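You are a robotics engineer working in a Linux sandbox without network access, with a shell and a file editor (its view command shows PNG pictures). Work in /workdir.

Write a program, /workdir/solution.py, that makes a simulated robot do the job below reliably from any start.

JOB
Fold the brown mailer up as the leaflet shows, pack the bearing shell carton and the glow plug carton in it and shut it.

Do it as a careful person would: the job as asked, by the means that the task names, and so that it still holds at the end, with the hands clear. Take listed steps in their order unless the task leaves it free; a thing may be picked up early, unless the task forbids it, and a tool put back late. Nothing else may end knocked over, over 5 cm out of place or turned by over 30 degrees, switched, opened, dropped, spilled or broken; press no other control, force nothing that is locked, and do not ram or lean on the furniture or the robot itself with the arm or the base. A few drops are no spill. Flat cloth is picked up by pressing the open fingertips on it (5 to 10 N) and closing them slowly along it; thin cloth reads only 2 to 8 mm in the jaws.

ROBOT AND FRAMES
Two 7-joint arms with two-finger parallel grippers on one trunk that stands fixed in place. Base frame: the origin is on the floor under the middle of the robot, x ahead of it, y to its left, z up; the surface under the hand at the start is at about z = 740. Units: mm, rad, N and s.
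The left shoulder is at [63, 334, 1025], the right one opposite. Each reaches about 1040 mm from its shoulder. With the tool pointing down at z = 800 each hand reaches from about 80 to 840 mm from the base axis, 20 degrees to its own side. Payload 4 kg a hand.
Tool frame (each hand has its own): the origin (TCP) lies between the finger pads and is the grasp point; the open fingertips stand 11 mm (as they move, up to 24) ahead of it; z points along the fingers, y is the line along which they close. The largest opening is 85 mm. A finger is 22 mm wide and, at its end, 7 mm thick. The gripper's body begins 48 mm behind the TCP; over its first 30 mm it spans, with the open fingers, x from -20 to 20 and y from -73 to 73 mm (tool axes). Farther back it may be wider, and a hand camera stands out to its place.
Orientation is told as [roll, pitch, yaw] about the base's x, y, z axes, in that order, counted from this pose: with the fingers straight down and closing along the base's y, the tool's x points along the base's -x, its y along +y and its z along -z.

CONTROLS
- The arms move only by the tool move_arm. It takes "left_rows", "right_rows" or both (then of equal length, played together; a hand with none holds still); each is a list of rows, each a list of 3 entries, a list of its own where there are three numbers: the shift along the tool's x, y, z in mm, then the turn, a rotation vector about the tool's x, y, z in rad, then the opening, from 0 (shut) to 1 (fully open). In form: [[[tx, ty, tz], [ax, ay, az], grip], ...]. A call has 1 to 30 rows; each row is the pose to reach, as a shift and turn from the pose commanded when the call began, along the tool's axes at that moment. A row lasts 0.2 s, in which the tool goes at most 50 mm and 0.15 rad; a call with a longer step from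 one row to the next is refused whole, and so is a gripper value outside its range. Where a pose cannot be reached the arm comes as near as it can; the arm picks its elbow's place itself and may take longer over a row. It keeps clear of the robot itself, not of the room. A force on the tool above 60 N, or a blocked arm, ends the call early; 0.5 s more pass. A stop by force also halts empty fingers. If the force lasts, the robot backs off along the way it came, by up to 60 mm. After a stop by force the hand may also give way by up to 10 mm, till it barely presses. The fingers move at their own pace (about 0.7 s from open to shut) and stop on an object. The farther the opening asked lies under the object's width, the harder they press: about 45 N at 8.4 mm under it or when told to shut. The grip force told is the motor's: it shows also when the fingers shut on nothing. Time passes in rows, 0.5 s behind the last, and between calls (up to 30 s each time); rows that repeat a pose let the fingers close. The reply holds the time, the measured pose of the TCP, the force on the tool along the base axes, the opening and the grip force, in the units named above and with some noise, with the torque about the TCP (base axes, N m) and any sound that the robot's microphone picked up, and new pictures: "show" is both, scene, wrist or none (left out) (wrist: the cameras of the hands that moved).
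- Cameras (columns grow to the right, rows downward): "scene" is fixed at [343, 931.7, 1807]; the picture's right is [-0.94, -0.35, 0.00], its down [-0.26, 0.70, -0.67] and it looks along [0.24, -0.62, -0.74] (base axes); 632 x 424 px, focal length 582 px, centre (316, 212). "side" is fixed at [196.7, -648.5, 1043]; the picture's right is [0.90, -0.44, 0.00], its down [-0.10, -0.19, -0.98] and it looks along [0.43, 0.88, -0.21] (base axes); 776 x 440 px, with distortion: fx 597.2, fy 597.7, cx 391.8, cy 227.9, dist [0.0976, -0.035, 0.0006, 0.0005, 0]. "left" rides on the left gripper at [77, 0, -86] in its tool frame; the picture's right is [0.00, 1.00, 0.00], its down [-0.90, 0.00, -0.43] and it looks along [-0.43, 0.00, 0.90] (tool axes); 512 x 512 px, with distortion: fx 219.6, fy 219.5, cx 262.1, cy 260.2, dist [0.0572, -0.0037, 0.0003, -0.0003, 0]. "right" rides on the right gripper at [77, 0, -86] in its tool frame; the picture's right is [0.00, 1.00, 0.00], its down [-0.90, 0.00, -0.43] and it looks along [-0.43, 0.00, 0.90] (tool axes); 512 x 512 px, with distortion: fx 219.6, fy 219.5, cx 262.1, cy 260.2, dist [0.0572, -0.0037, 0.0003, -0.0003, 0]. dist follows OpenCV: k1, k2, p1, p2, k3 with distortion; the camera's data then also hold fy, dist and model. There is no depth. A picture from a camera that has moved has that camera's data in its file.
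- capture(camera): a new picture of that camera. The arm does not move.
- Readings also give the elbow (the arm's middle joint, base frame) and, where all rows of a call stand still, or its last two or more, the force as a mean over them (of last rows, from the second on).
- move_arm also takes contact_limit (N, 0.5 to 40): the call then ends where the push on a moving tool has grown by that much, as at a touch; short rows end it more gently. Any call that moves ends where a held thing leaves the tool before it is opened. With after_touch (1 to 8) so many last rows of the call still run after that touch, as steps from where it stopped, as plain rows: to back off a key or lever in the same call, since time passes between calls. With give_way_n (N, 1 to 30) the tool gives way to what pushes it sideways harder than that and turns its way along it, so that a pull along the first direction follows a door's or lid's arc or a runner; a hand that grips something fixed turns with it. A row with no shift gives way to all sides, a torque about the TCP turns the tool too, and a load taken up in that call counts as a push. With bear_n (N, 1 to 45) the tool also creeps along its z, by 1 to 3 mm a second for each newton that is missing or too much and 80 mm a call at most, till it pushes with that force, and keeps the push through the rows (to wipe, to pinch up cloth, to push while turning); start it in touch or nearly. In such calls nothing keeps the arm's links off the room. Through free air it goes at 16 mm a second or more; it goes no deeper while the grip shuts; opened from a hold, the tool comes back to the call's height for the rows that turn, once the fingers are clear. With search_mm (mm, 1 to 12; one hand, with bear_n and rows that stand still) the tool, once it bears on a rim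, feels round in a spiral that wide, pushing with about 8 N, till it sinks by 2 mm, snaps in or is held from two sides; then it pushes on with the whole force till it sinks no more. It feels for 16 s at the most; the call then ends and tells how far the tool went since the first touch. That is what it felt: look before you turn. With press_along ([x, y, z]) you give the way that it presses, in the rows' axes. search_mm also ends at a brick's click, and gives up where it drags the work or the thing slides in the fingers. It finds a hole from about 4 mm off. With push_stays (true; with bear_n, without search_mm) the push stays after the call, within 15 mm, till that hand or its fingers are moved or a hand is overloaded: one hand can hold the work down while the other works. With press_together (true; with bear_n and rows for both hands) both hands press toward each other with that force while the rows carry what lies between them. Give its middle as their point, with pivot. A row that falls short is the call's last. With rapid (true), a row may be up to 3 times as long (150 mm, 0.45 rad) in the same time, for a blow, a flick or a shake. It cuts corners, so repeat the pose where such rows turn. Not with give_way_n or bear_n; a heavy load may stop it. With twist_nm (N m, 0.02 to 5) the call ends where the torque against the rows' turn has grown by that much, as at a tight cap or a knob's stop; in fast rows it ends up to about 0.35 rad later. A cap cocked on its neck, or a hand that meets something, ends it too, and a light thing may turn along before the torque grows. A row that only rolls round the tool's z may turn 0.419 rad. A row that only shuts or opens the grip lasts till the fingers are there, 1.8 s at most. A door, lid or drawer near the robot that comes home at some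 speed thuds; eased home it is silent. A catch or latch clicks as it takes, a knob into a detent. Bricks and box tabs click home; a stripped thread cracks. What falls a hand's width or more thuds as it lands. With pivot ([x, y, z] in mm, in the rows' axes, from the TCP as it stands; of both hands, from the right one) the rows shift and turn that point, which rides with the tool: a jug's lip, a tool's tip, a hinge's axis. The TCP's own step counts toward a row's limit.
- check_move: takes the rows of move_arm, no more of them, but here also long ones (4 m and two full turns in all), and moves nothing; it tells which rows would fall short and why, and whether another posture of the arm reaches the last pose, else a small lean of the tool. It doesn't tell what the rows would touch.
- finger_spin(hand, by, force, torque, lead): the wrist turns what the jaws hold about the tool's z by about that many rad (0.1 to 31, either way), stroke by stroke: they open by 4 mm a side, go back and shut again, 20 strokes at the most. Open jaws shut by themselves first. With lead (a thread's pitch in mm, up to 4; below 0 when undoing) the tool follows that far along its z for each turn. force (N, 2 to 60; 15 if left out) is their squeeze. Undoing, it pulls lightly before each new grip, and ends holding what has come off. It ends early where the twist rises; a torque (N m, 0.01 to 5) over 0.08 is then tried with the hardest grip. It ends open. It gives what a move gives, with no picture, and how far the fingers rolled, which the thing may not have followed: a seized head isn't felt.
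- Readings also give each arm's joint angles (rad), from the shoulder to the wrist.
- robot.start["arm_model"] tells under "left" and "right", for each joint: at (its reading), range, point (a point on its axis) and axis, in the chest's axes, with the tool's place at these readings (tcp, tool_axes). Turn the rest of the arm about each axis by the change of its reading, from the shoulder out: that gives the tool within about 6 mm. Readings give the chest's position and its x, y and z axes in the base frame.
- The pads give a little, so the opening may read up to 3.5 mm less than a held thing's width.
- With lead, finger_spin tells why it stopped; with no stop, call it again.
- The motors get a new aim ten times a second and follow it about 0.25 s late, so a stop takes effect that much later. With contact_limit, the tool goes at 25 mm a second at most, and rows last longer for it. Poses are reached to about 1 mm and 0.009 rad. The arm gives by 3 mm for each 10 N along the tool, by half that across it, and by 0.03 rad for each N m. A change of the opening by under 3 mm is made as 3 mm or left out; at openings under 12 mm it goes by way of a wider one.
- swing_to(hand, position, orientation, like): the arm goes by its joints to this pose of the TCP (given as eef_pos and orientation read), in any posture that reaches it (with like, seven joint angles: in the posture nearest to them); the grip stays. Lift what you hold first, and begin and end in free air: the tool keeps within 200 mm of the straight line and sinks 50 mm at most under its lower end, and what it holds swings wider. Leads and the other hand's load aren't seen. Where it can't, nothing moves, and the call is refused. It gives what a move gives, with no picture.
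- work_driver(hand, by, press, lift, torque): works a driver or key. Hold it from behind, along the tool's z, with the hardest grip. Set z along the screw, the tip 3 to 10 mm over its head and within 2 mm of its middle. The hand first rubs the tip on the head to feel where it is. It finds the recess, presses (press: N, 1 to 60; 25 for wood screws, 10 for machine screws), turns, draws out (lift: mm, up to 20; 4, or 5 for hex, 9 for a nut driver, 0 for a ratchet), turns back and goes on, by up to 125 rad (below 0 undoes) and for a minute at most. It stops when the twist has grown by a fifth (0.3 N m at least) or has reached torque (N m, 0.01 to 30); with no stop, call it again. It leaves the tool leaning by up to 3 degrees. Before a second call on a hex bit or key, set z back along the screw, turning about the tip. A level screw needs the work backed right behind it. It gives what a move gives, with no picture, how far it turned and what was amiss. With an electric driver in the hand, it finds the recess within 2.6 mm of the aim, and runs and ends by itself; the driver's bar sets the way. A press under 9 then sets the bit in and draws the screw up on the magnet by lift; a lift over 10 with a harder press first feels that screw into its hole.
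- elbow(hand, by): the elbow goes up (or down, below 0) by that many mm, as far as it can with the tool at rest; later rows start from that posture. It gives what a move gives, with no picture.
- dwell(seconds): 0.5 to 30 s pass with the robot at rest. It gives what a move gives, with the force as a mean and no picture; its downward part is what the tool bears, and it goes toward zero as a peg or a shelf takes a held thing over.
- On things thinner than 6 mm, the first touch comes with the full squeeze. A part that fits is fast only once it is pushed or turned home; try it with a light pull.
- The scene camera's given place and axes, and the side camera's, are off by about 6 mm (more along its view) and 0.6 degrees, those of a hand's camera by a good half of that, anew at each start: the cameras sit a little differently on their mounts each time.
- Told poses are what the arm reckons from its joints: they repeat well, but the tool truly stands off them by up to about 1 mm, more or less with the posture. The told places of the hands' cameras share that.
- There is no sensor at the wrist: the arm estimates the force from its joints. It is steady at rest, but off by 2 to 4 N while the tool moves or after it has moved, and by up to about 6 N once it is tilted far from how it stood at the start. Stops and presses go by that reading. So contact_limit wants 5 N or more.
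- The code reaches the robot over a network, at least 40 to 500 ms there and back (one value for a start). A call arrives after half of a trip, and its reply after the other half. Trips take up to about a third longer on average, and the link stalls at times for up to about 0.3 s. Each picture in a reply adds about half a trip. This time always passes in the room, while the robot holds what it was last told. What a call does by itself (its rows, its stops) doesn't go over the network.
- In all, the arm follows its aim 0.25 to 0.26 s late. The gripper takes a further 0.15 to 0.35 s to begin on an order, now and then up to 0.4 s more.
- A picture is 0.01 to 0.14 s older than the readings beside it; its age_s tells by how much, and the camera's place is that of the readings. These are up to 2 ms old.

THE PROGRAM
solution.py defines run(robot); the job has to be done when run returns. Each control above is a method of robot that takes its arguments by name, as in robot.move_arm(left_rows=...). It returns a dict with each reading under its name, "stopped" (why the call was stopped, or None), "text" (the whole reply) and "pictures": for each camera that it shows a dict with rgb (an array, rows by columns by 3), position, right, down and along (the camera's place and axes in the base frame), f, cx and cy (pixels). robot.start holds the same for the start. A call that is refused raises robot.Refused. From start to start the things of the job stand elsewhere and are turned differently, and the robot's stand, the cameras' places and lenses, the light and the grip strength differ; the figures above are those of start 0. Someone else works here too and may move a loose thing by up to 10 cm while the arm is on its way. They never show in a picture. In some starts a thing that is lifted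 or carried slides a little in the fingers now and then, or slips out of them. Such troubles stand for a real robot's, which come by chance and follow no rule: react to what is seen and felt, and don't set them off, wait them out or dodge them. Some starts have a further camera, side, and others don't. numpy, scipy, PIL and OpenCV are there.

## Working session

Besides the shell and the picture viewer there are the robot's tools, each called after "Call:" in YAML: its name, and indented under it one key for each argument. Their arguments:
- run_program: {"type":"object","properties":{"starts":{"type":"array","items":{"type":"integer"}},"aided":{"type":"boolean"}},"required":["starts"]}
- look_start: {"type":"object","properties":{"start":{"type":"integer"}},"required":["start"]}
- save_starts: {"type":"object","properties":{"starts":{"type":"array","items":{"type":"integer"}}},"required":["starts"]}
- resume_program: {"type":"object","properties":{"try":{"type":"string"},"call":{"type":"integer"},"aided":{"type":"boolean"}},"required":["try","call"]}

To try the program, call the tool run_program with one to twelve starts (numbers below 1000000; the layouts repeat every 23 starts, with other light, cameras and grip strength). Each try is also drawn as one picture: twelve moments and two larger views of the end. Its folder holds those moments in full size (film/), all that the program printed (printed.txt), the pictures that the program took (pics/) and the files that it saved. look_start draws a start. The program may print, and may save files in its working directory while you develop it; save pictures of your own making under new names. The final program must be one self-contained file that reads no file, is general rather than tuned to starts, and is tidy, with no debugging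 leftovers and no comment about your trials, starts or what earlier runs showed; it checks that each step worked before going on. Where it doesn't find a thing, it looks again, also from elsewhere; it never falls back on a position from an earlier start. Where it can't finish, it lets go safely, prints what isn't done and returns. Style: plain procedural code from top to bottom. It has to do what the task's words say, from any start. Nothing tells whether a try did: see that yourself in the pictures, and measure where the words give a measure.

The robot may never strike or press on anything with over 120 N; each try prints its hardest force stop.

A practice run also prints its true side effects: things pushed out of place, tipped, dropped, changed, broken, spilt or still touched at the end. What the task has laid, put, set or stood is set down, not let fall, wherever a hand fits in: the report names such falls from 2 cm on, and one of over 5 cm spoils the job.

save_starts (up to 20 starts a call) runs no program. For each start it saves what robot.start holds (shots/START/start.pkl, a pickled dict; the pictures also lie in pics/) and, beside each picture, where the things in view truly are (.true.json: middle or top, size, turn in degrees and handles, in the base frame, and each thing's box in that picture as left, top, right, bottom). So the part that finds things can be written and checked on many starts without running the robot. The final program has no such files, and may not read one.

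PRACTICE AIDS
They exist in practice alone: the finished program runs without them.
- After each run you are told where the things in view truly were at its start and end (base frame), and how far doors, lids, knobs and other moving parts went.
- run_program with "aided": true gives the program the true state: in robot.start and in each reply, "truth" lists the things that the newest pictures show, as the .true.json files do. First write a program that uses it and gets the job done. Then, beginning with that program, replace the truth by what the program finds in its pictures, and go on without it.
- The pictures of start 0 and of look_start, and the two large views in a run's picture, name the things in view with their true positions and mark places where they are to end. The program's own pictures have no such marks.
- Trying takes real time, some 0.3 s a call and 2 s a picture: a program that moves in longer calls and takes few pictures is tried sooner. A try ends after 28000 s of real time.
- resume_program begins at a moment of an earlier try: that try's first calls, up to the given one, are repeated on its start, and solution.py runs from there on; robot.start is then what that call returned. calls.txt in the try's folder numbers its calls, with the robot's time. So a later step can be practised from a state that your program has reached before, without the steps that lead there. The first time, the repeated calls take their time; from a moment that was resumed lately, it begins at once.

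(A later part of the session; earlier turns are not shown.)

View /workdir/runs/063_start469/film.png

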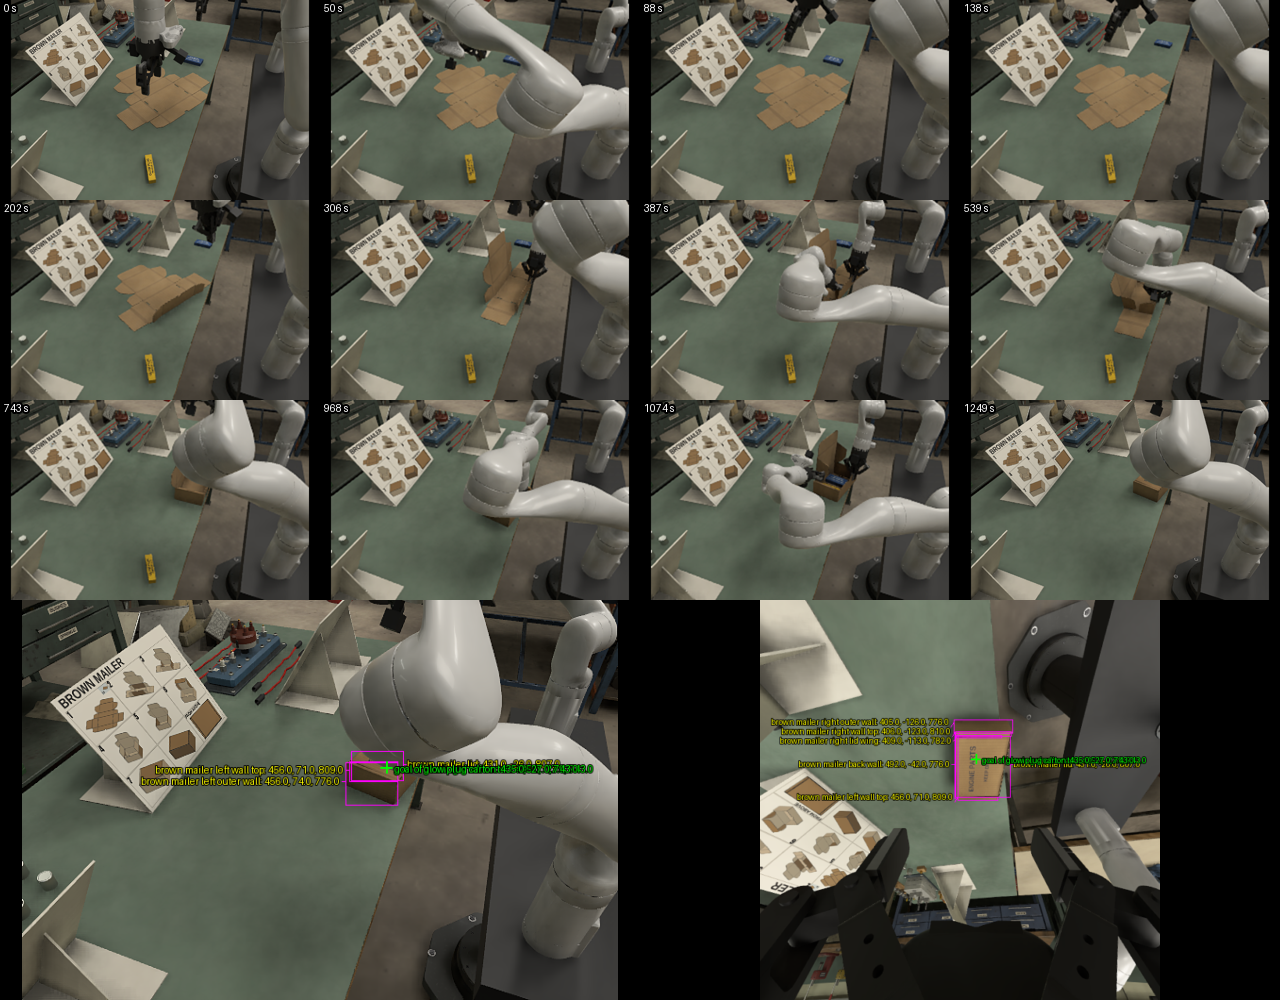

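```bash
cd /workdir && python3 - <<'E'
from PIL import Image, ImageDraw
import glob,os
S=[466,468,469,470,471,475,476,477,479,480,481,482]
W=Image.new('RGB',(4*400,3*400))
for i,s in enumerate(S):
    fs=sorted(f for f in glob.glob(f'runs/063_start{s}/pics/*.png') if 'left' in f or 'right' in f)
    f=fs[-1]
    im=Image.open(f).convert('RGB').resize((400,400))
    ImageDraw.Draw(im).text((4,4),f'{s} {os.path.basename(f)}',fill=(255,255,0))
    W.paste(im,((i%4)*400,(i//4)*400))
W.save('dev/end063.png')
E
ls runs/063_start469/pics | grep png | tr '\n' ' '; echo; head -5 runs/063_start469/calls.txt; wc -l runs/063_start469/calls.txt
```

```text
000_left.png 000_right.png 000_scene.png 000_side.png 005_left.png 011_right.png 027_left.png 033_left.png 040_right.png 046_right.png 054_right.png 068_right.png 086_left.png 111_right.png 118_right.png 127_left.png 153_left.png 159_left.png 176_left.png 191_left.png 201_left.png 208_left.png 216_right.png 232_right.png 238_right.png 253_right.png 281_right.png 290_right.png 296_right.png 305_left.png 332_left.png 338_left.png 348_right.png 354_right.png 370_right.png 375_right.png 381_right.png 393_right.png 400_right.png 407_left.png 419_left.png 426_left.png 433_left.png 442_right.png 459_right.png 468_right.png 475_right.png 483_left.png 500_left.png 518_left.png 527_right.png 533_right.png 542_left.png 561_left.png 
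1 7.1 s swing_to
2 8.8 s move_arm
3 9.9 s dwell
4 10.1 s capture
5 11.7 s move_arm
509 runs/063_start469/calls.txt
```

View /workdir/dev/end063.png

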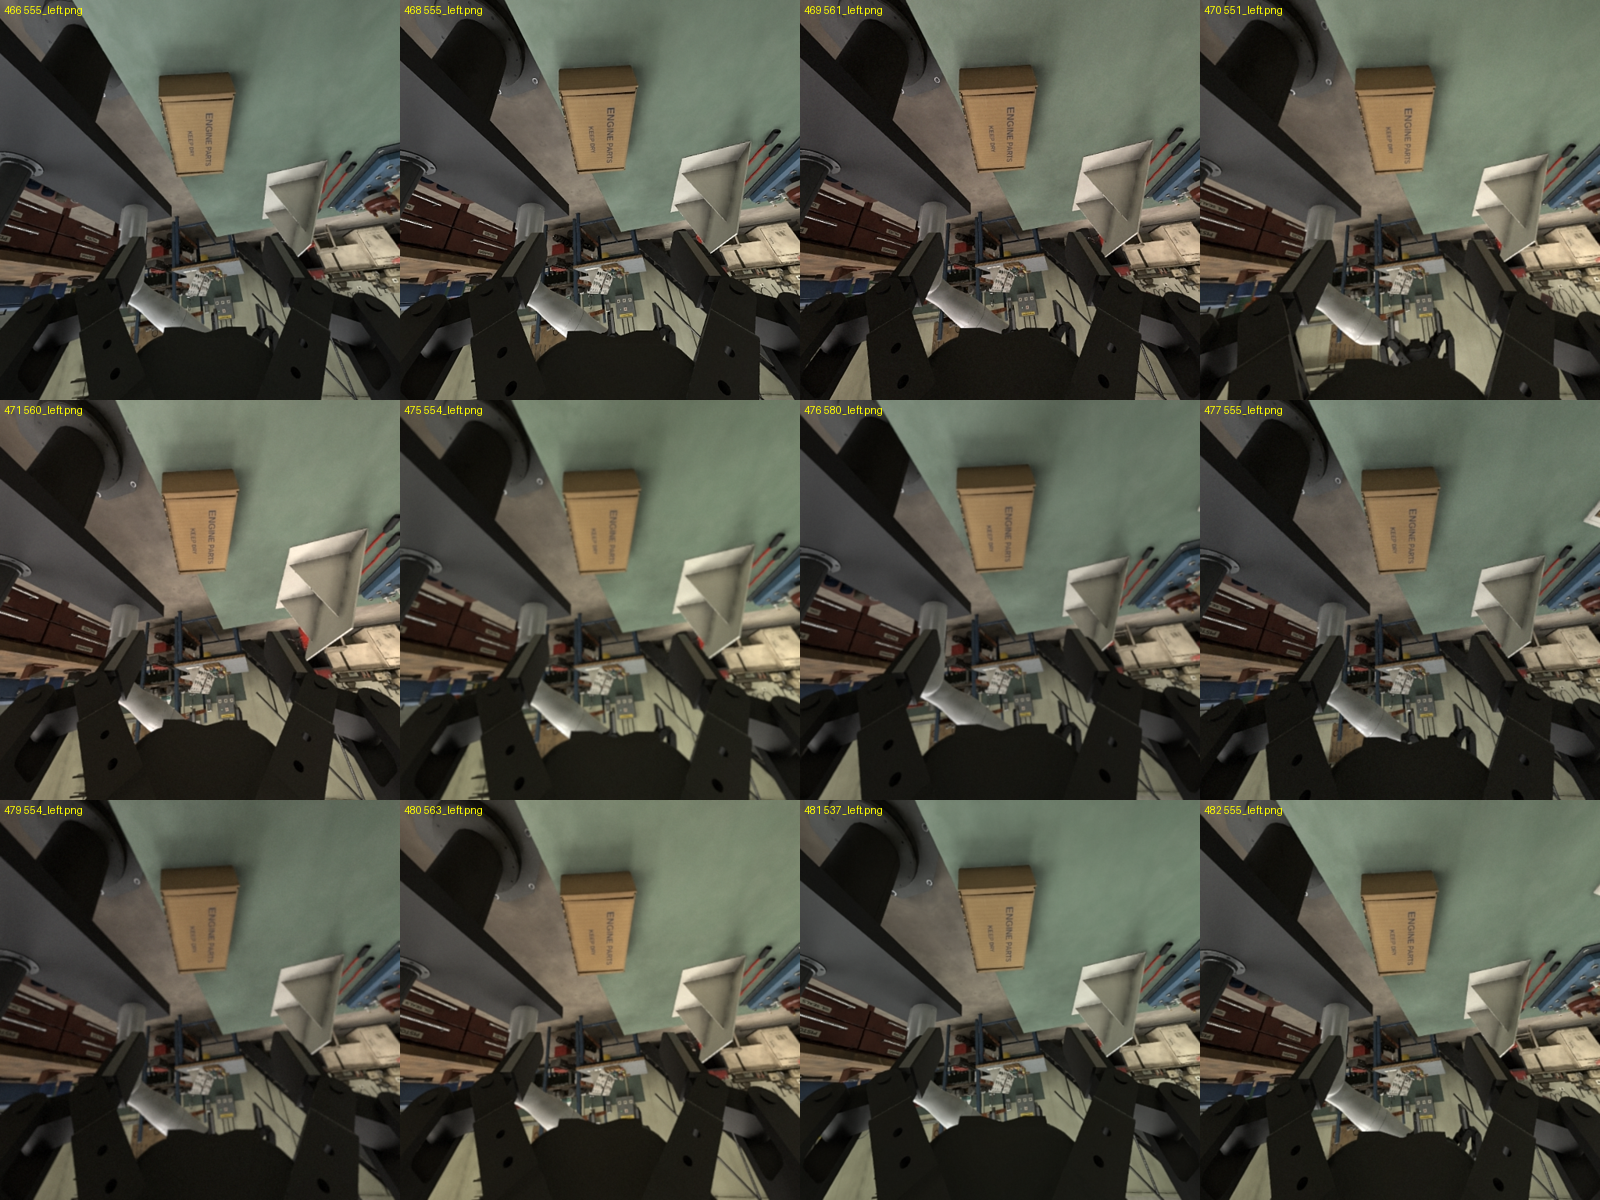

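```bash
cd /workdir && for s in 476 480 466; do ls runs/063_start$s/pics | grep png | tr '\n' ' '; echo; done; grep -n "stopped on its way" -B12 -A3 solution.py | head -80; grep -n "^def " solution.py | tr '\n' ' '
```

```text
000_left.png 000_right.png 000_scene.png 000_side.png 005_left.png 011_right.png 027_left.png 034_left.png 041_right.png 047_right.png 055_right.png 069_right.png 077_left.png 090_left.png 108_right.png 132_right.png 139_right.png 148_left.png 175_left.png 181_left.png 198_left.png 213_left.png 223_left.png 230_left.png 238_right.png 253_right.png 260_right.png 275_right.png 302_right.png 311_right.png 318_right.png 326_left.png 353_left.png 360_left.png 369_right.png 375_right.png 389_right.png 394_right.png 401_right.png 412_right.png 419_right.png 427_left.png 438_left.png 445_left.png 453_left.png 461_right.png 478_right.png 487_right.png 494_right.png 502_left.png 519_left.png 537_left.png 546_right.png 552_right.png 560_left.png 580_left.png 
000_left.png 000_right.png 000_scene.png 000_side.png 005_left.png 012_right.png 028_left.png 035_left.png 042_right.png 048_right.png 056_right.png 070_right.png 078_left.png 092_left.png 099_left.png 115_right.png 139_left.png 147_right.png 156_left.png 182_left.png 188_left.png 204_left.png 219_left.png 229_left.png 236_left.png 244_right.png 259_right.png 266_right.png 281_right.png 308_right.png 318_right.png 324_right.png 332_left.png 359_left.png 365_left.png 375_right.png 381_right.png 392_right.png 400_right.png 407_left.png 418_left.png 426_left.png 433_left.png 441_right.png 458_right.png 468_right.png 474_right.png 482_left.png 501_left.png 519_left.png 528_right.png 535_right.png 543_left.png 563_left.png 
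000_left.png 000_right.png 000_scene.png 000_side.png 005_left.png 011_right.png 027_left.png 033_left.png 039_right.png 046_right.png 054_right.png 068_right.png 076_left.png 090_left.png 107_right.png 131_right.png 138_right.png 147_left.png 173_left.png 180_left.png 196_left.png 212_left.png 221_left.png 228_left.png 236_right.png 251_right.png 258_right.png 273_right.png 300_right.png 310_right.png 316_right.png 325_left.png 352_left.png 358_left.png 367_right.png 374_right.png 385_right.png 392_right.png 400_left.png 411_left.png 418_left.png 426_left.png 434_right.png 451_right.png 461_right.png 467_right.png 475_left.png 492_left.png 510_left.png 519_right.png 526_right.png 534_left.png 555_left.png 
204-def play(hand, poses, grip=None, **how):
205-    return play_hands({hand: poses if grip is None else [(*pose[:2], grip) for pose in poses]}, **how)
206-
207-
208-def move(hand, keys, grip=None, step=40.0, swing=0.11, **how):
209-    start = state[hand + ' aim'] if how.get('loaded') else pose_of(hand)
210-    return play(hand, between(start, keys, step, swing), grip, **how)
211-
212-
213-def move_freely(hand, keys, grip=None, **how):
214-    """A move on which nothing should be met."""
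215-    if move(hand, keys, grip, **how):
216:        raise Trouble('the %s hand was stopped on its way' % hand)
217-
218-
219-def set_grip(hand, grip):
32:def unit(v): 37:def turn(axis, degrees): 41:def sind(degrees): 45:def cosd(degrees): 49:def axes(fingers, camera): 56:def reach_of_tips(grip): 61:def between(start, keys, step=45.0, swing=0.14): 75:def shifted(pose, by): 79:def drawn_back(pose, by): 85:def chain(hand, q): 101:def follow(hand, q, pose, rounds, free=np.ones(7)): 112:def along_links(points): 119:def postures_for(hand, pose): 131:def rest_pose(hand, R): 136:def rank_postures(hand, keys, other_angles=None): 159:def keep(reply): 166:def pose_of(hand): 172:def force_on(hand): 176:def wait(seconds): 180:def play_hands(paths, loaded=False, **how): 204:def play(hand, poses, grip=None, **how): 208:def move(hand, keys, grip=None, step=40.0, swing=0.11, **how): 213:def move_freely(hand, keys, grip=None, **how): 219:def set_grip(hand, grip): 223:def gap_of(hand): 227:def swing_to(hand, pose, posture): 235:def take_posture(hand, keys): 245:def go_to_rest(hand, *ways): 255:def both_halves(half): 259:def panel_table(): 288:def fold(angles): 298:def stands(hinge, degrees): 302:def lid_slope(): 306:def to_base(point): 310:def along(direction): 314:def to_mailer(point): 318:def slope(degrees): 323:def tips(point, fingers, camera, grip=0.0, at=(0, 0)): 329:def finger(point, fingers, camera, toward, gap, skin=0.0): 335:def tipped(pose, s, degrees, Y=160): 353:def colour_logs(rgb): 358:def well_exposed(picture): 365:def white_balance(rgb): 376:def ramp(value, zero, one): 380:def prepare(picture, hand): 395:def camera_of(picture, bias=None): 403:def project(picture, points, bias=None): 415:def sample(image, pixels): 425:def blank_map(): 433:def panel_at(flat): 438:def edge_table():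 456:def placed_panels(frame, angles): 462:def on_panels(panels, numbers, flat): 466:def first_hit(panels, origin, targets): 475:def visible_edges(picture, panels): 503:def edge_strength(picture, edges, offsets): 516:def silhouette(picture, panels): 524:def agreement(picture, frame, angles): 535:def match_edges(picture, panels, reach): 548:def edge_misses(picture, edges, panels, bias=None): 553:def soft(misses): 558:def moved(frame, x, y, yaw): 562:def moved_by(frame): 567:def refine(picture, frame, angles, loose): 580:def support(picture, frame, angles): 588:def rough_places(pictures, angles, frames, count): 601:def frames_round(frame, mm, mm_step, degrees, degree_step): 607:def scan_hinges(picture, frame, angles, names): 617:def calibrate(pictures): 636:def is_seen(picture, frame, angles): 641:def loose_hinges(): 647:def fit_mailer(picture): 671:def from_above(picture, what, z): 676:def carton_tops(picture, colour, size): 694:def find_carton(pictures, name): 705:def view(target, fingers, camera, distance): 711:def take_picture(hand): 718:def picture_from(s, pose): 725:def overview(s, x=470, y=230): 729:def side_view(s, way): 735:def free_side(): 739:def look_at_mailer(s=0): 756:def check_place(hand): 764:def see_carton(name, pictures): 770:def look_for_carton(name): 782:def bare_table(pictures): 786:def free_spot(bare, wanted): 793:def feel_table(s, spot): 804:def survey(): 833:def work_place(x, y, yaw): 838:def place_for(s, rear=False): 845:def flat_place(): 850:def carried(pose, place): 856:def front_grasp(s, angle): 862:def leaning(pose, degrees): 868:def pinches(hand): 872:def check_pinch(hand, what): 877:def take_front_wall(s, place): 893:def let_go(s): 902:def hold_at(s, place): 922:def hold_to(pose): 928:def insist(hand, poses, **how): 936:def press(hand, pose,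 newtons, drag=(0, 0, 0)): 953:def on_base(s): 957:def before_front_wall(s, X, z, lean=0.0, aside=0.0): 962:def front_sweep(s, aside): 971:def lift_front_edge(s, angle): 988:def fold_front_wall(): 1023:def wing_grasp(back, lid, bend=25.0, sink=0.0): 1030:def leading_over(back, lid=None): 1036:def fold_back_wall(): 1069:def behind_ear(end, s, angle): 1079:def fold_ear(end, s): 1097:def on_side(s, Y, z, lean, gap, skin): 1101:def rolling_over(s, bend): 1111:def astride_side(s, z, grip): 1116:def roll_side(s): 1137:def press_side_home(s): 1148:def fold_side(s): 1171:def on_lid(lid, out): 1176:def flap_grasp(s, angle): 1181:def crease_flap(s): 1200:def on_wing(s, lid, angle): 1211:def fold_wing(s): 1229:def on_side_wall(s): 1234:def on_flap(s, lid, flap, down): 1241:def on_shut_lid(s, z): 1246:def shut_lid(s): 1280:def carton_grasp(name, way): 1288:def holds(hand, name): 1292:def release(hand, name): 1296:def pick_up(hand, name, way_on): 1320:def lower(hand, pose): 1326:def carry(hand, name, keys, into_mailer): 1351:def is_aside(name): 1356:def set_aside(name): 1366:def in_mailer(name): 1370:def lies_inside(name): 1377:def pack(name): 1407:def withdraw(): 1419:def steps(): 1434:def run(robot): 
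```

```bash
cd /workdir && sed -n 305,385p runs/063_start469/calls.txt | tr '\n' ';'
```

```text
305 758.2 s move_arm;306 765.3 s swing_to;307 767.0 s move_arm;308 769.0 s move_arm;309 770.2 s dwell;310 770.3 s capture;311 771.6 s move_arm;312 773.5 s move_arm;313 775.7 s move_arm;314 776.6 s move_arm;315 777.5 s move_arm;316 779.1 s move_arm;317 781.2 s move_arm;318 782.9 s move_arm;319 784.1 s move_arm;320 786.1 s move_arm;321 788.0 s move_arm;322 792.5 s swing_to;323 793.8 s move_arm;324 794.9 s dwell;325 795.1 s capture;326 796.6 s move_arm;327 801.4 s swing_to;328 802.9 s move_arm;329 804.0 s dwell;330 804.2 s capture;331 805.9 s move_arm;332 813.1 s swing_to;333 815.5 s move_arm;334 818.2 s move_arm;335 819.3 s dwell;336 819.5 s capture;337 820.9 s move_arm;338 822.8 s move_arm;339 825.0 s move_arm;340 825.9 s move_arm;341 826.8 s move_arm;342 827.6 s move_arm;343 829.9 s move_arm;344 831.7 s move_arm;345 833.8 s move_arm;346 834.9 s dwell;347 835.1 s capture;348 838.0 s move_arm;349 841.8 s move_arm;350 843.8 s move_arm;351 846.0 s move_arm;352 847.1 s move_arm;353 848.3 s dwell;354 848.4 s capture;355 850.5 s move_arm;356 852.9 s move_arm;357 855.7 s swing_to;358 858.3 s move_arm;359 861.0 s move_arm;360 862.1 s dwell;361 862.3 s capture;362 863.5 s move_arm;363 865.4 s move_arm;364 867.6 s move_arm;365 869.2 s move_arm;366 870.1 s move_arm;367 871.9 s move_arm;368 874.8 s move_arm;369 876.4 s move_arm;370 878.4 s move_arm;371 879.6 s dwell;372 879.8 s capture;373 883.1 s move_arm;374 887.2 s move_arm;375 889.1 s move_arm;376 890.5 s move_arm;377 892.4 s move_arm;378 893.5 s dwell;379 893.7 s capture;380 896.5 s move_arm;381 899.3 s move_arm;382 904.7 s swing_to;383 906.6 s move_arm;384 908.0 s move_arm;385 909.2 s dwell;
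```

```bash
cd /workdir && python3 - <<'E'
from PIL import Image, ImageDraw
R=[(469,['370_right','375_right','381_right','393_right','400_right']),(476,['389_right','394_right','401_right','412_right','419_right']),(480,['381_right','392_right','400_right','426_left','433_left'])]
W=Image.new('RGB',(5*380,3*380))
for r,(s,fs) in enumerate(R):
    for c,f in enumerate(fs):
        im=Image.open(f'runs/063_start{s}/pics/{f}.png').convert('RGB').resize((380,380))
        ImageDraw.Draw(im).text((4,4),f'{s} {f}',fill=(255,255,0))
        W.paste(im,(c*380,r*380))
W.save('dev/tr063.png')
E
sed -n 1275,1461p solution.py
```

```text
    look_at_mailer(s)


# ---------------------------------------------------------------- the cartons

def carton_grasp(name, way):
    """Open fingers straight down across a carton; the camera stands over the end that points along way."""
    carton, width = state[name], state[name]['size'][1]
    lengthwise = turn(UP, carton['yaw']) @ EX
    R = axes(-UP, lengthwise * np.sign(lengthwise @ way))
    return np.array([*carton['centre'], state['table'] + 5 + reach_of_tips(width / 85)]), R, (width + 28) / 85


def holds(hand, name):
    return gap_of(hand) > state[name]['size'][1] - 2.6


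def release(hand, name):
    set_grip(hand, min(1, (max(gap_of(hand), state[name]['size'][1]) + 10) / 85))


def pick_up(hand, name, way_on):
    """Take a carton with a light grip; way_on gives the poses that follow a grasp. Returns the grasp and these."""
    def leeway(way):
        grasp = carton_grasp(name, way)
        return min(0.25, rank_postures(hand, [shifted(grasp, 280 * UP), grasp, *way_on(grasp)])[0][0]) - 0.05 * way[0]

    way = max((turn(UP, state[name]['yaw'] + half) @ EX for half in (0, 180)), key=leeway)
    grasp = carton_grasp(name, way)
    take_posture(hand, [shifted(grasp, 280 * UP), grasp, *way_on(grasp)])
    move_freely(hand, [shifted(grasp, 70 * UP)])
    if not see_carton(name, [take_picture(hand)]) or np.linalg.norm(carton_grasp(name, way)[0] - grasp[0]) > 25:
        raise Trouble('the %s has been moved' % name)
    grasp, state[name]['astray'] = carton_grasp(name, way), True
    move_freely(hand, [shifted(grasp, 30 * UP)])
    move(hand, [grasp], step=10, contact_limit=8)
    if pose_of(hand)[0][2] > grasp[0][2] + 8:
        raise Trouble('the fingers did not get down beside the %s' % name)
    set_grip(hand, (state[name]['size'][1] - 4) / 85)
    if abs(gap_of(hand) - state[name]['size'][1]) > 2.6:
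        release(hand, name)
        raise Trouble('the %s is not square in the fingers' % name)
    return [pose[:2] for pose in (grasp, *way_on(grasp))]


def lower(hand, pose):
    """Go down till what is held stands on something. Returns whether that is at the pose or just above it."""
    move(hand, [shifted(pose, -4 * UP)], step=8, contact_limit=6)
    return pose_of(hand)[0][2] < pose[0][2] + 26


def carry(hand, name, keys, into_mailer):
    """Carry a carton along the keys and set it down at the last; where that fails, take it back to the first."""
    passed = []
    try:
        for key in keys[1:-1]:
            move_freely(hand, [key], step=25)
            passed.append(key)
            if into_mailer and key is keys[-3]:
                check_place(hand)
        if not holds(hand, name) or not lower(hand, keys[-1]):
            raise Trouble('the %s could not be set down' % name)
    except Trouble:
        if holds(hand, name):
            move(hand, passed[::-1] or keys[:1], step=25)
            lower(hand, keys[0])
        raise
    finally:
        state[name]['centre'] = pose_of(hand)[0][:2]
        release(hand, name)
    move(hand, [shifted(pose_of(hand), 85 * UP)], step=25)
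    move(hand, [shifted(pose_of(hand), along([-20, 0, 50]))])
    see_carton(name, [take_picture(hand)])
    go_to_rest(hand, along([-20, 0, 130]))


def is_aside(name):
    y = state[name]['centre'][1]
    return len(state['locked']) == 2 or abs(y) > abs(state['spots'][1 if y > 0 else -1][1]) - 35


def set_aside(name):
    """Clear the room in which the blank is folded."""
    def way_on(grasp):
        end = np.array([*state['spots'][s], grasp[0][2]]), grasp[1]
        return [shifted(grasp, 15 * UP), shifted(end, 15 * UP), end]

    s = 1 if state[name]['centre'][1] > to_base([0, 0, 0])[1] else -1
    carry(HAND[s], name, pick_up(HAND[s], name, way_on), False)


def in_mailer(name):
    return to_mailer(np.array([*state[name]['centre'], state['table']]))


def lies_inside(name):
    """Whether a carton lies in the mailer, clear of where the flap and the wings go in."""
    X, Y, _ = in_mailer(name)
    half = np.abs(state['mailer'][1].T @ turn(UP, state[name]['yaw'])) @ state[name]['size'] / 2
    return -59 + half[0] < X < 72 - half[0] and abs(Y) < 87 - half[1]


def pack(name):
    """Carry a carton low over the table, round the upright lid and in from the side."""
    def way_on(grasp):
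        Y = CARTONS[name]['Y']
        Y *= -1 if any(in_mailer(other)[1] * Y > 0 for other in state['packed']) else 1
        inside = tips([3, Y, 8], -UP, -EX, state[name]['size'][1] / 85)[:2]
        way_in = [shifted(inside, along([-15, 0, 80])), shifted(inside, 75 * UP), inside]
        X, out, z = to_mailer(grasp[0]) + [0, 0, 15]
        if abs(out) < 110:
            return [shifted(grasp, 83 * UP), *way_in]
        out, high, R = s * max(s * out, 270), to_mailer(inside[0])[2] + 80, inside[1]
        return [shifted(grasp, 15 * UP), (to_base([X, out, z]), grasp[1]), (to_base([-15, out, z]), grasp[1]),
                (to_base([-15, s * 270, z]), R), (to_base([-15, s * 190, high]), R), *way_in]

    if not lies_inside(name):
        place = work_place(410, 0, 0)
        if state['holder'] or (moved_by(place) > 60 and abs(in_mailer(name)[1]) > 270):
            hold_at(state['holder'] or -1, place)
            let_go(state['holder'])
            look_at_mailer()
        s = 1 if in_mailer(name)[1] > 0 else -1
        carry(HAND[s], name, pick_up(HAND[s], name, way_on), True)
        if state[name].get('astray'):
            look_for_carton(name)
    if lies_inside(name):
        state['packed'].append(name)


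# ---------------------------------------------------------------- the job

def withdraw():
    """Let go of the card and take both hands away, the holding one last."""
    for s in (-1, 1) if state['holder'] > 0 else (1, -1):
        hand = HAND[s]
        if s == state['holder'] and pinches(hand):
            insist(hand, [state['hold']], step=6, swing=0.03)
        if pose_of(hand)[0][2] < state['table'] + 330:
            set_grip(hand, max(0.4, state[hand + ' grip']))
            go_to_rest(hand, -70 * pose_of(hand)[1][:, 2], 130 * UP)
    state['holder'] = 0


def steps():
    """The job in its order: what is to be done, whether it is, and the function and arguments that do it."""
    return [('find the blank and the cartons', state['surveyed'], survey),
            *[('set the %s aside' % name, state['surveyed'] and is_aside(name), set_aside, name) for name in CARTONS],
            ('fold the front wall up', stands('front', 68), fold_front_wall),
            ('fold the back wall up', stands('back', 66), fold_back_wall),
            *[('fold the %s %s in' % (HAND[s], EAR[end]), stands((EAR[end], s), 69), fold_ear, end, s)
              for s in (1, -1) for end in (1, -1)],
            *[('lock the %s side wall' % HAND[s], s in state['locked'], fold_side, s) for s in (-1, 1)],
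            *[('pack the ' + name, name in state['packed'], pack, name) for name in CARTONS],
            *[('fold the %s lid wing in' % HAND[s], stands(('wing', s), 83), fold_wing, s) for s in (-1, 1)],
            ('bend the tuck flap', stands('flap', 42), crease_flap, 1),
            ('shut the lid', lid_slope() > 173, shut_lid, 1)]


def run(robot):
    """Keep doing the first step that the last look shows to be undone, each at most four times."""
    state.clear()
    state.update(robot=robot, last=robot.start, table=740.0, surveyed=False, holder=0, locked=[], packed=[],
                 angles=dict.fromkeys(HINGES, 0.0), expected={})
    for hand in SIDE:
        state.update({hand + ' grip': 1.0, hand + ' aim': pose_of(hand)})
    tried, troubles = [], 0
    while troubles < 4:
        try:
            if troubles and state['surveyed']:
                look_at_mailer()
            for name in CARTONS:
                if state['surveyed'] and state[name].get('astray'):
                    look_for_carton(name)
            troubles, left = 0, [step for step in steps() if not step[1]]
            if not left or tried.count(left[0][0]) == 4:
                break
            what, _, action, *arguments = left[0]
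            tried.append(what)
            action(*arguments)
        except (Trouble, robot.Refused) as trouble:
            print('Trouble:', trouble)
            troubles += 1
            withdraw()
    withdraw()
    left = [step[0] for step in steps() if not step[1]]
    print('Not done: ' + ', '.join(left) if left else 'The mailer is folded, packed and shut.')
```

View /workdir/dev/tr063.png

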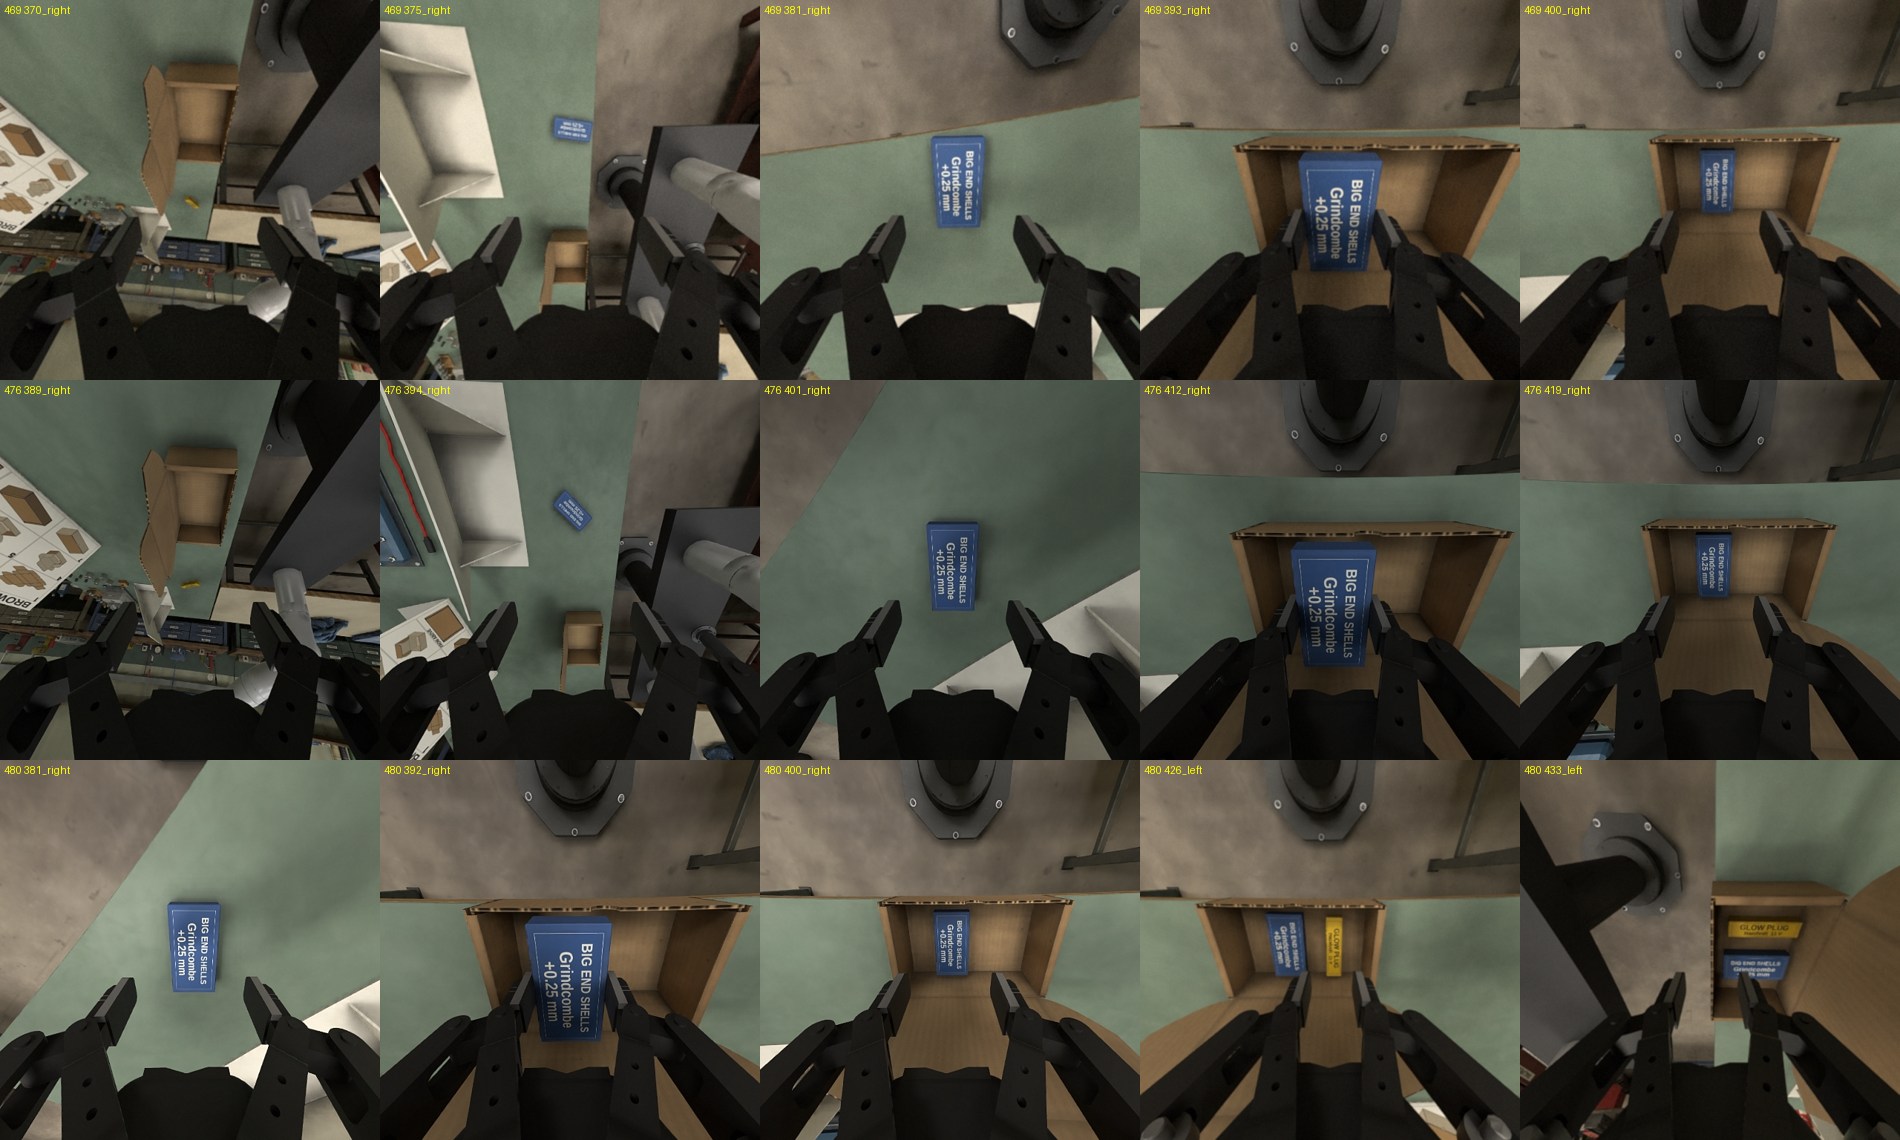

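```bash
cd /workdir && python3 - <<'E'
import glob,os
for s in (469,476):
    calls=[l.split() for l in open(f'runs/063_start{s}/calls.txt')]
    pics=sorted(os.path.basename(f) for f in glob.glob(f'runs/063_start{s}/pics/*.png') if not os.path.basename(f).startswith('000'))
    caps=[c for c in calls if c[3]=='capture']
    print(s,len(caps),len(pics))
    m={c[0]:p for c,p in zip(caps,pics)}
    lo,hi=(318,362) if s==469 else (335,380)
    prev=None
    for c in calls[lo:hi]:
        t=float(c[1]); print('  ',c[0],c[3],'%.1f'%(t-prev) if prev else '',m.get(c[0],'')); prev=t
E
sed -n 176,253p solution.py; sed -n 705,780p solution.py
```

```text
469 50 50
   319 move_arm  
   320 move_arm 2.0 
   321 move_arm 1.9 
   322 swing_to 4.5 
   323 move_arm 1.3 
   324 dwell 1.1 
   325 capture 0.2 370_right.png
   326 move_arm 1.5 
   327 swing_to 4.8 
   328 move_arm 1.5 
   329 dwell 1.1 
   330 capture 0.2 375_right.png
   331 move_arm 1.7 
   332 swing_to 7.2 
   333 move_arm 2.4 
   334 move_arm 2.7 
   335 dwell 1.1 
   336 capture 0.2 381_right.png
   337 move_arm 1.4 
   338 move_arm 1.9 
   339 move_arm 2.2 
   340 move_arm 0.9 
   341 move_arm 0.9 
   342 move_arm 0.8 
   343 move_arm 2.3 
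   344 move_arm 1.8 
   345 move_arm 2.1 
   346 dwell 1.1 
   347 capture 0.2 393_right.png
   348 move_arm 2.9 
   349 move_arm 3.8 
   350 move_arm 2.0 
   351 move_arm 2.2 
   352 move_arm 1.1 
   353 dwell 1.2 
   354 capture 0.1 400_right.png
   355 move_arm 2.1 
   356 move_arm 2.4 
   357 swing_to 2.8 
   358 move_arm 2.6 
   359 move_arm 2.7 
   360 dwell 1.1 
   361 capture 0.2 407_left.png
   362 move_arm 1.2 
476 52 52
   336 move_arm  
   337 swing_to 6.4 
   338 move_arm 2.1 
   339 dwell 1.3 
   340 capture 0.2 389_right.png
   341 move_arm 2.3 
   342 swing_to 5.3 
   343 move_arm 2.3 
   344 dwell 1.3 
   345 capture 0.3 394_right.png
   346 move_arm 1.8 
   347 swing_to 9.6 
   348 move_arm 1.7 
   349 move_arm 2.8 
   350 dwell 1.3 
   351 capture 0.3 401_right.png
   352 move_arm 1.4 
   353 move_arm 2.0 
   354 move_arm 3.1 
   355 move_arm 1.0 
   356 move_arm 1.0 
   357 move_arm 2.2 
   358 move_arm 2.3 
   359 move_arm 1.8 
   360 move_arm 2.2 
   361 dwell 1.3 
   362 capture 0.3 412_right.png
   363 move_arm 3.2 
   364 move_arm 4.2 
   365 move_arm 2.2 
   366 move_arm 1.5 
   367 move_arm 1.2 
   368 dwell 1.3 
   369 capture 0.3 419_right.png
   370 move_arm 2.2 
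   371 move_arm 2.4 
   372 swing_to 6.8 
   373 move_arm 2.0 
   374 move_arm 2.3 
   375 dwell 1.3 
   376 capture 0.2 427_left.png
   377 move_arm 1.3 
   378 move_arm 2.0 
   379 move_arm 2.3 
   380 move_arm 1.1 
def wait(seconds):
    return keep(state['robot'].dwell(seconds=seconds))


def play_hands(paths, loaded=False, **how):
    """Run equally long lists of poses as rows. Returns whether an arm was stopped.

    Rows count from the pose last commanded. In free air that is taken to be the measured one; an arm that
    is loaded stands off it, so there the last aim is used."""
    for first in range(0, len(next(iter(paths.values()))), 30):
        rows = {}
        for hand, poses in paths.items():
            p, R = state[hand + ' aim'] if loaded or first else pose_of(hand)
            rows[hand + '_rows'] = []
            for pose in poses[first:first + 30]:
                state[hand + ' aim'] = pose[:2]
                if len(pose) > 2:
                    state[hand + ' grip'] = float(pose[2])
                rows[hand + '_rows'].append([(R.T @ (pose[0] - p)).tolist(),
                                             Rotation.from_matrix(R.T @ pose[1]).as_rotvec().tolist(),
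                                             state[hand + ' grip']])
        if keep(state['robot'].move_arm(**rows, **how))['stopped']:
            for hand in paths:
                state[hand + ' aim'] = pose_of(hand)
            return True
    return False


def play(hand, poses, grip=None, **how):
    return play_hands({hand: poses if grip is None else [(*pose[:2], grip) for pose in poses]}, **how)


def move(hand, keys, grip=None, step=40.0, swing=0.11, **how):
    start = state[hand + ' aim'] if how.get('loaded') else pose_of(hand)
    return play(hand, between(start, keys, step, swing), grip, **how)


def move_freely(hand, keys, grip=None, **how):
    """A move on which nothing should be met."""
    if move(hand, keys, grip, **how):
        raise Trouble('the %s hand was stopped on its way' % hand)


def set_grip(hand, grip):
    play(hand, [state[hand + ' aim']] * 5, grip, loaded=True)


def gap_of(hand):
    return state['last'][hand + '_finger_gap']


def swing_to(hand, pose, posture):
    try:
        return keep(state['robot'].swing_to(hand=hand, position=pose[0].tolist(), like=posture.tolist(),
                                            orientation=Rotation.from_matrix(pose[1] @ TOOL_DOWN).as_euler('xyz').tolist()))
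    except state['robot'].Refused:
        return None


def take_posture(hand, keys):
    """At rest, take the posture that suits these key poses best, if need be by way of another; go to the first pose."""
    rest, ranking = rest_pose(hand, keys[0][1]), rank_postures(hand, keys)
    if not swing_to(hand, rest, ranking[0][1]):
        if not any(swing_to(hand, rest, posture) for _, posture, _ in ranking[1:]):
            raise Trouble('the %s arm finds no way into a new posture' % hand)
        swing_to(hand, rest, ranking[0][1])
    move_freely(hand, keys[:1])


def go_to_rest(hand, *ways):
    """Leave by these shifts, one after the other, and go to the rest pose."""
    for way in ways:
        move(hand, [shifted(pose_of(hand), way)], step=25)
    move(hand, [rest_pose(hand, pose_of(hand)[1])])


# ---------------------------------------------------------------- the mailer
# Its own frame: X toward the lid, Y to the left, z up from the table. Outlines are those of the flat blank.
def view(target, fingers, camera, distance):
    """An open hand that has the target in the middle of what its camera sees past the fingers."""
    R = axes(fingers, camera)
    return target - R @ [35, 0, distance], R, 1.0


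def take_picture(hand):
    wait(0.5)
    _, _, (points,), (hinges,) = chain(hand, np.array([state['last'][hand + '_joint angles']]))
    picture = state['robot'].capture(camera=hand)['pictures'][hand]
    return prepare(dict(picture, hinges=hinges, levers=np.cross(hinges, picture['position'] - points)), hand)


def picture_from(s, pose):
    take_posture(HAND[s], [pose])
    picture = take_picture(HAND[s])
    go_to_rest(HAND[s])
    return picture


def overview(s, x=470, y=230):
    return picture_from(s, view(np.array([x, s * y, state['table']]), -UP, s * EY, 420))


def side_view(s, way):
    """A view of the mailer from side s; further ways look from other places."""
    ahead, aside, distance = ((0.1, 0.7, 320), (0.3, 0.35, 360), (-0.1, 0.3, 420))[way]
    return picture_from(s, view(to_base([10, 0, 70]), along([ahead, -s * aside, -1]), along(s * EY), distance))


def free_side():
    return -state['holder'] if state['holder'] else 1 if to_base([-400, 0, 0])[1] < 0 else -1


def look_at_mailer(s=0):
    """Measure the mailer's place and folds. Look again where it has moved, and from elsewhere where it is not seen."""
    s, misses = s or free_side(), 0
    for _ in range(6):
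        picture = side_view(s, misses % 3)
        frame, angles = fit_mailer(picture)
        if not is_seen(picture, frame, angles):
            misses += 1
            s = -s if misses == 3 and not state['holder'] else s
        elif moved_by(frame) > 40:
            state['mailer'] = frame
        else:
            state.update(mailer=frame, angles=angles, expected={})
            return
    raise Trouble('the mailer cannot be made out')


def check_place(hand):
    """A last look from where the hand is, to see that the mailer still lies where it did."""
    picture = take_picture(hand)
    frame, angles = fit_mailer(picture)
    if moved_by(frame) > 16 or support(picture, frame, angles)[1] > 0.1:
        raise Trouble('the mailer has been moved')


def see_carton(name, pictures):
    carton = find_carton(pictures, name)
    state[name] = carton or dict(state[name], astray=True)
    return carton


def look_for_carton(name):
    """Look from above at the place where the carton was last, then over both halves of the table."""
    x, y = state[name]['centre']
    s = 1 if y > 0 else -1
    for place in ((s, min(x, 600), abs(y)), (s, 470, 230), (-s, 470, 230), (s, 560, 420), (-s, 560, 420)):
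        if see_carton(name, [overview(*place)]):
            return
    raise Trouble('the %s cannot be found' % name)


# ---------------------------------------------------------------- the survey
```

```bash
cd /workdir && python3 - <<'E'
for s,lo,hi in ((469,307,322),(476,320,337)):
    calls=[l.split() for l in open(f'runs/063_start{s}/calls.txt')]
    prev=None
    print(s)
    for c in calls[lo:hi]:
        t=float(c[1]); print('  ',c[0],c[3],'%.1f'%(t-prev) if prev else ''); prev=t
E
cp solution.py dev/final_keep.py
cat > solution.py <<'E'
def run(robot):
    print('stopped:', robot.start.get('stopped'))
    print(robot.start.get('text'))
    robot.capture(camera='right')
E
```

```text
469
   308 move_arm 
   309 dwell 1.2
   310 capture 0.1
   311 move_arm 1.3
   312 move_arm 1.9
   313 move_arm 2.2
   314 move_arm 0.9
   315 move_arm 0.9
   316 move_arm 1.6
   317 move_arm 2.1
   318 move_arm 1.7
   319 move_arm 1.2
   320 move_arm 2.0
   321 move_arm 1.9
   322 swing_to 4.5
476
   321 capture 
   322 move_arm 2.3
   323 swing_to 9.3
   324 move_arm 2.6
   325 move_arm 2.7
   326 dwell 1.3
   327 capture 0.3
   328 move_arm 1.2
   329 move_arm 2.0
   330 move_arm 2.2
   331 move_arm 2.3
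   332 move_arm 2.2
   333 move_arm 1.7
   334 move_arm 2.2
   335 move_arm 1.9
   336 move_arm 2.0
   337 swing_to 6.4
```

Call:
resume_program:
  try: "063_start469"
  call: 316

```text
start 469: the program ran to its end; ended at 779 s after 1 calls; force stops 0; side effects: spares shells is still touched; picture: runs/064_start469/film.png
truly, at the start (base frame, mm): brown mailer middle [535.0, 105.0, 741.0], turned -119.0 degrees; bearing shell carton middle [496.0, -244.0, 750.0], turned -8.0 degrees; brown mailer inside top [539.0, 103.0, 743.0], turned -119.0 degrees; glow plug carton middle [464.0, 488.0, 751.0], turned -60.0 degrees; brown mailer right inner wall middle [434.0, -80.0, 741.0], turned to 0.0 degrees (shut 90.0, open 0.0); brown mailer right wall top middle [451.0, -48.0, 741.0], turned to 0.0 degrees (shut 90.0, open 0.0); brown mailer left front ear middle [513.0, 265.0, 741.0], turned to -0.0 degrees (shut 90.0, open 0.0); brown mailer right outer wall middle [469.0, -15.0, 741.0], turned to 0.0 degrees (shut 90.0, open 0.0); brown mailer right back ear middle [558.0, -54.0, 741.0], turned to 0.0 degrees (shut 90.0, open 0.0); brown mailer left inner wall middle [637.0, 291.0, 741.0], turned to 0.0 degrees (shut 90.0, open 0.0); brown mailer right front ear middle [389.0, 39.0, 741.0], turned to -0.0 degrees (shut 90.0, open 0.0); brown mailer left wall top middle [619.0, 259.0, 741.0], turned to 0.0 degrees (shut 90.0, open 0.0); brown mailer left outer wall middle [602.0, 226.0, 741.0], turned to 0.0 degrees (shut 90.0, open 0.0); brown mailer right lid wing middle [650.0, -92.0, 741.0], turned to 0.0 degrees (shut 90.0, open 0.0); brown mailer front wall middle [450.0, 152.0, 741.0], turned to 0.0 degrees (shut 90.0, open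 0.0); brown mailer back wall middle [622.0, 58.0, 741.0], turned to -0.0 degrees (shut 90.0, open 0.0)
truly, at the end (base frame, mm): brown mailer middle [431.0, 2.0, 741.0], turned -91.0 degrees; bearing shell carton middle [418.0, -459.0, 750.0], turned -7.0 degrees; brown mailer inside top [435.0, 2.0, 743.0], turned -91.0 degrees; glow plug carton middle [464.0, 488.0, 751.0], turned -60.0 degrees; brown mailer tuck flap middle [498.0, 1.0, 965.0], turned to -0.0 degrees (shut 90.0, open 0.0); brown mailer left lid wing middle [500.0, 119.0, 873.0], turned to -4.3 degrees (shut 90.0, open 0.0); brown mailer lid middle [497.0, 1.0, 872.0], turned to -0.2 degrees (shut 90.0, open 0.0); firing order chart middle [751.0, -450.0, 873.0], turned 90.0 degrees; brown mailer right outer wall middle [430.0, -101.0, 776.0], turned to 89.6 degrees (shut 90.0, open 0.0); brown mailer right front ear middle [394.0, -98.0, 775.0], turned to 89.6 degrees (shut 90.0, open 0.0); brown mailer right wall top middle [430.0, -98.0, 810.0], turned to 88.8 degrees (shut 90.0, open 0.0); brown mailer right back ear middle [466.0, -98.0, 775.0], turned to 89.6 degrees (shut 90.0, open 0.0); brown mailer right lid wing middle [495.0, -116.0, 873.0], turned to 1.1 degrees (shut 90.0, open 0.0); brown mailer right inner wall middle [430.0, -94.0, 776.0], turned to 90.6 degrees (shut 90.0, open 0.0); brown mailer left wall top middle [432.0, 102.0, 809.0], turned to 93.2 degrees (shut 90.0, open 0.0); brown mailer left outer wall middle [432.0, 106.0, 776.0], turned to 89.6 degrees (shut 90.0, open 0.0)
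truly, parts that move: brown mailer right inner wall turns from 90 (shut) to 0 (open) degrees: 0 at the start, 0 to 121.6 on the way, 90.6 at the end; brown mailer right wall top turns from 90 (shut) to 0 (open) degrees: 0 at the start, 0 to 90 on the way, 88.8 at the end; brown mailer left front ear turns from 90 (shut) to 0 (open) degrees: -0 at the start, -23.9 to 142.8 on the way, 89.6 at the end; brown mailer right outer wall turns from 90 (shut) to 0 (open) degrees: 0 at the start, -0.8 to 90.4 on the way, 89.6 at the end; brown mailer right back ear turns from 90 (shut) to 0 (open) degrees: 0 at the start, -11 to 148 on the way, 89.6 at the end; brown mailer left inner wall turns from 90 (shut) to 0 (open) degrees: 0 at the start, 0 to 107.9 on the way, 86.2 at the end; brown mailer right front ear turns from 90 (shut) to 0 (open) degrees: -0 at the start, -23.9 to 138.8 on the way, 89.6 at the end; brown mailer left wall top turns from 90 (shut) to 0 (open) degrees: 0 at the start, 0 to 99.8 on the way, 93.2 at the end
stopped: stopped in row 3 (right hand): the held thing left the tool; the commanded pose is now the measured one
t: 779.1
left_eef_pos: [426.1, 124.7, 1176.7]
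left_orientation: [0.122, -0.602, -1.64]
left_force: [0.6, -1.0, 0.4]
left_wrist_torque: [-0.04, -0.1, 0.0]
left_finger_gap: 85.2
left_gripper_force: 0.1
left_joint angles: [-0.691, 0.955, -2.178, 1.532, -2.381, -1.477, 0.347]
left_elbow: [313.0, 559.2, 1271.9]
right_eef_pos: [411.6, -457.8, 781.2]
right_orientation: [0.0, -0.005, -0.133]
right_force: [1.6, 1.4, 2.4]
right_wrist_torque: [-0.33, 0.3, 0.34]
right_finger_gap: 48.4
right_gripper_force: 0.1
right_joint angles: [-1.121, 1.138, -1.335, 2.072, -1.859, -1.171, -0.974]
right_elbow: [216.0, -675.9, 1207.2]
right joints allow a turn about the tool's z of: [3.142, -4.189]
chest position: [0.0, -0.1, 1024.8]
chest axes: [[1.0, 0.0, 0.0], [0.0, 1.0, 0.0], [0.0, 0.0, 1.0]]
stopped in row 3 (right hand): the held thing left the tool; the commanded pose is now the measured one
```

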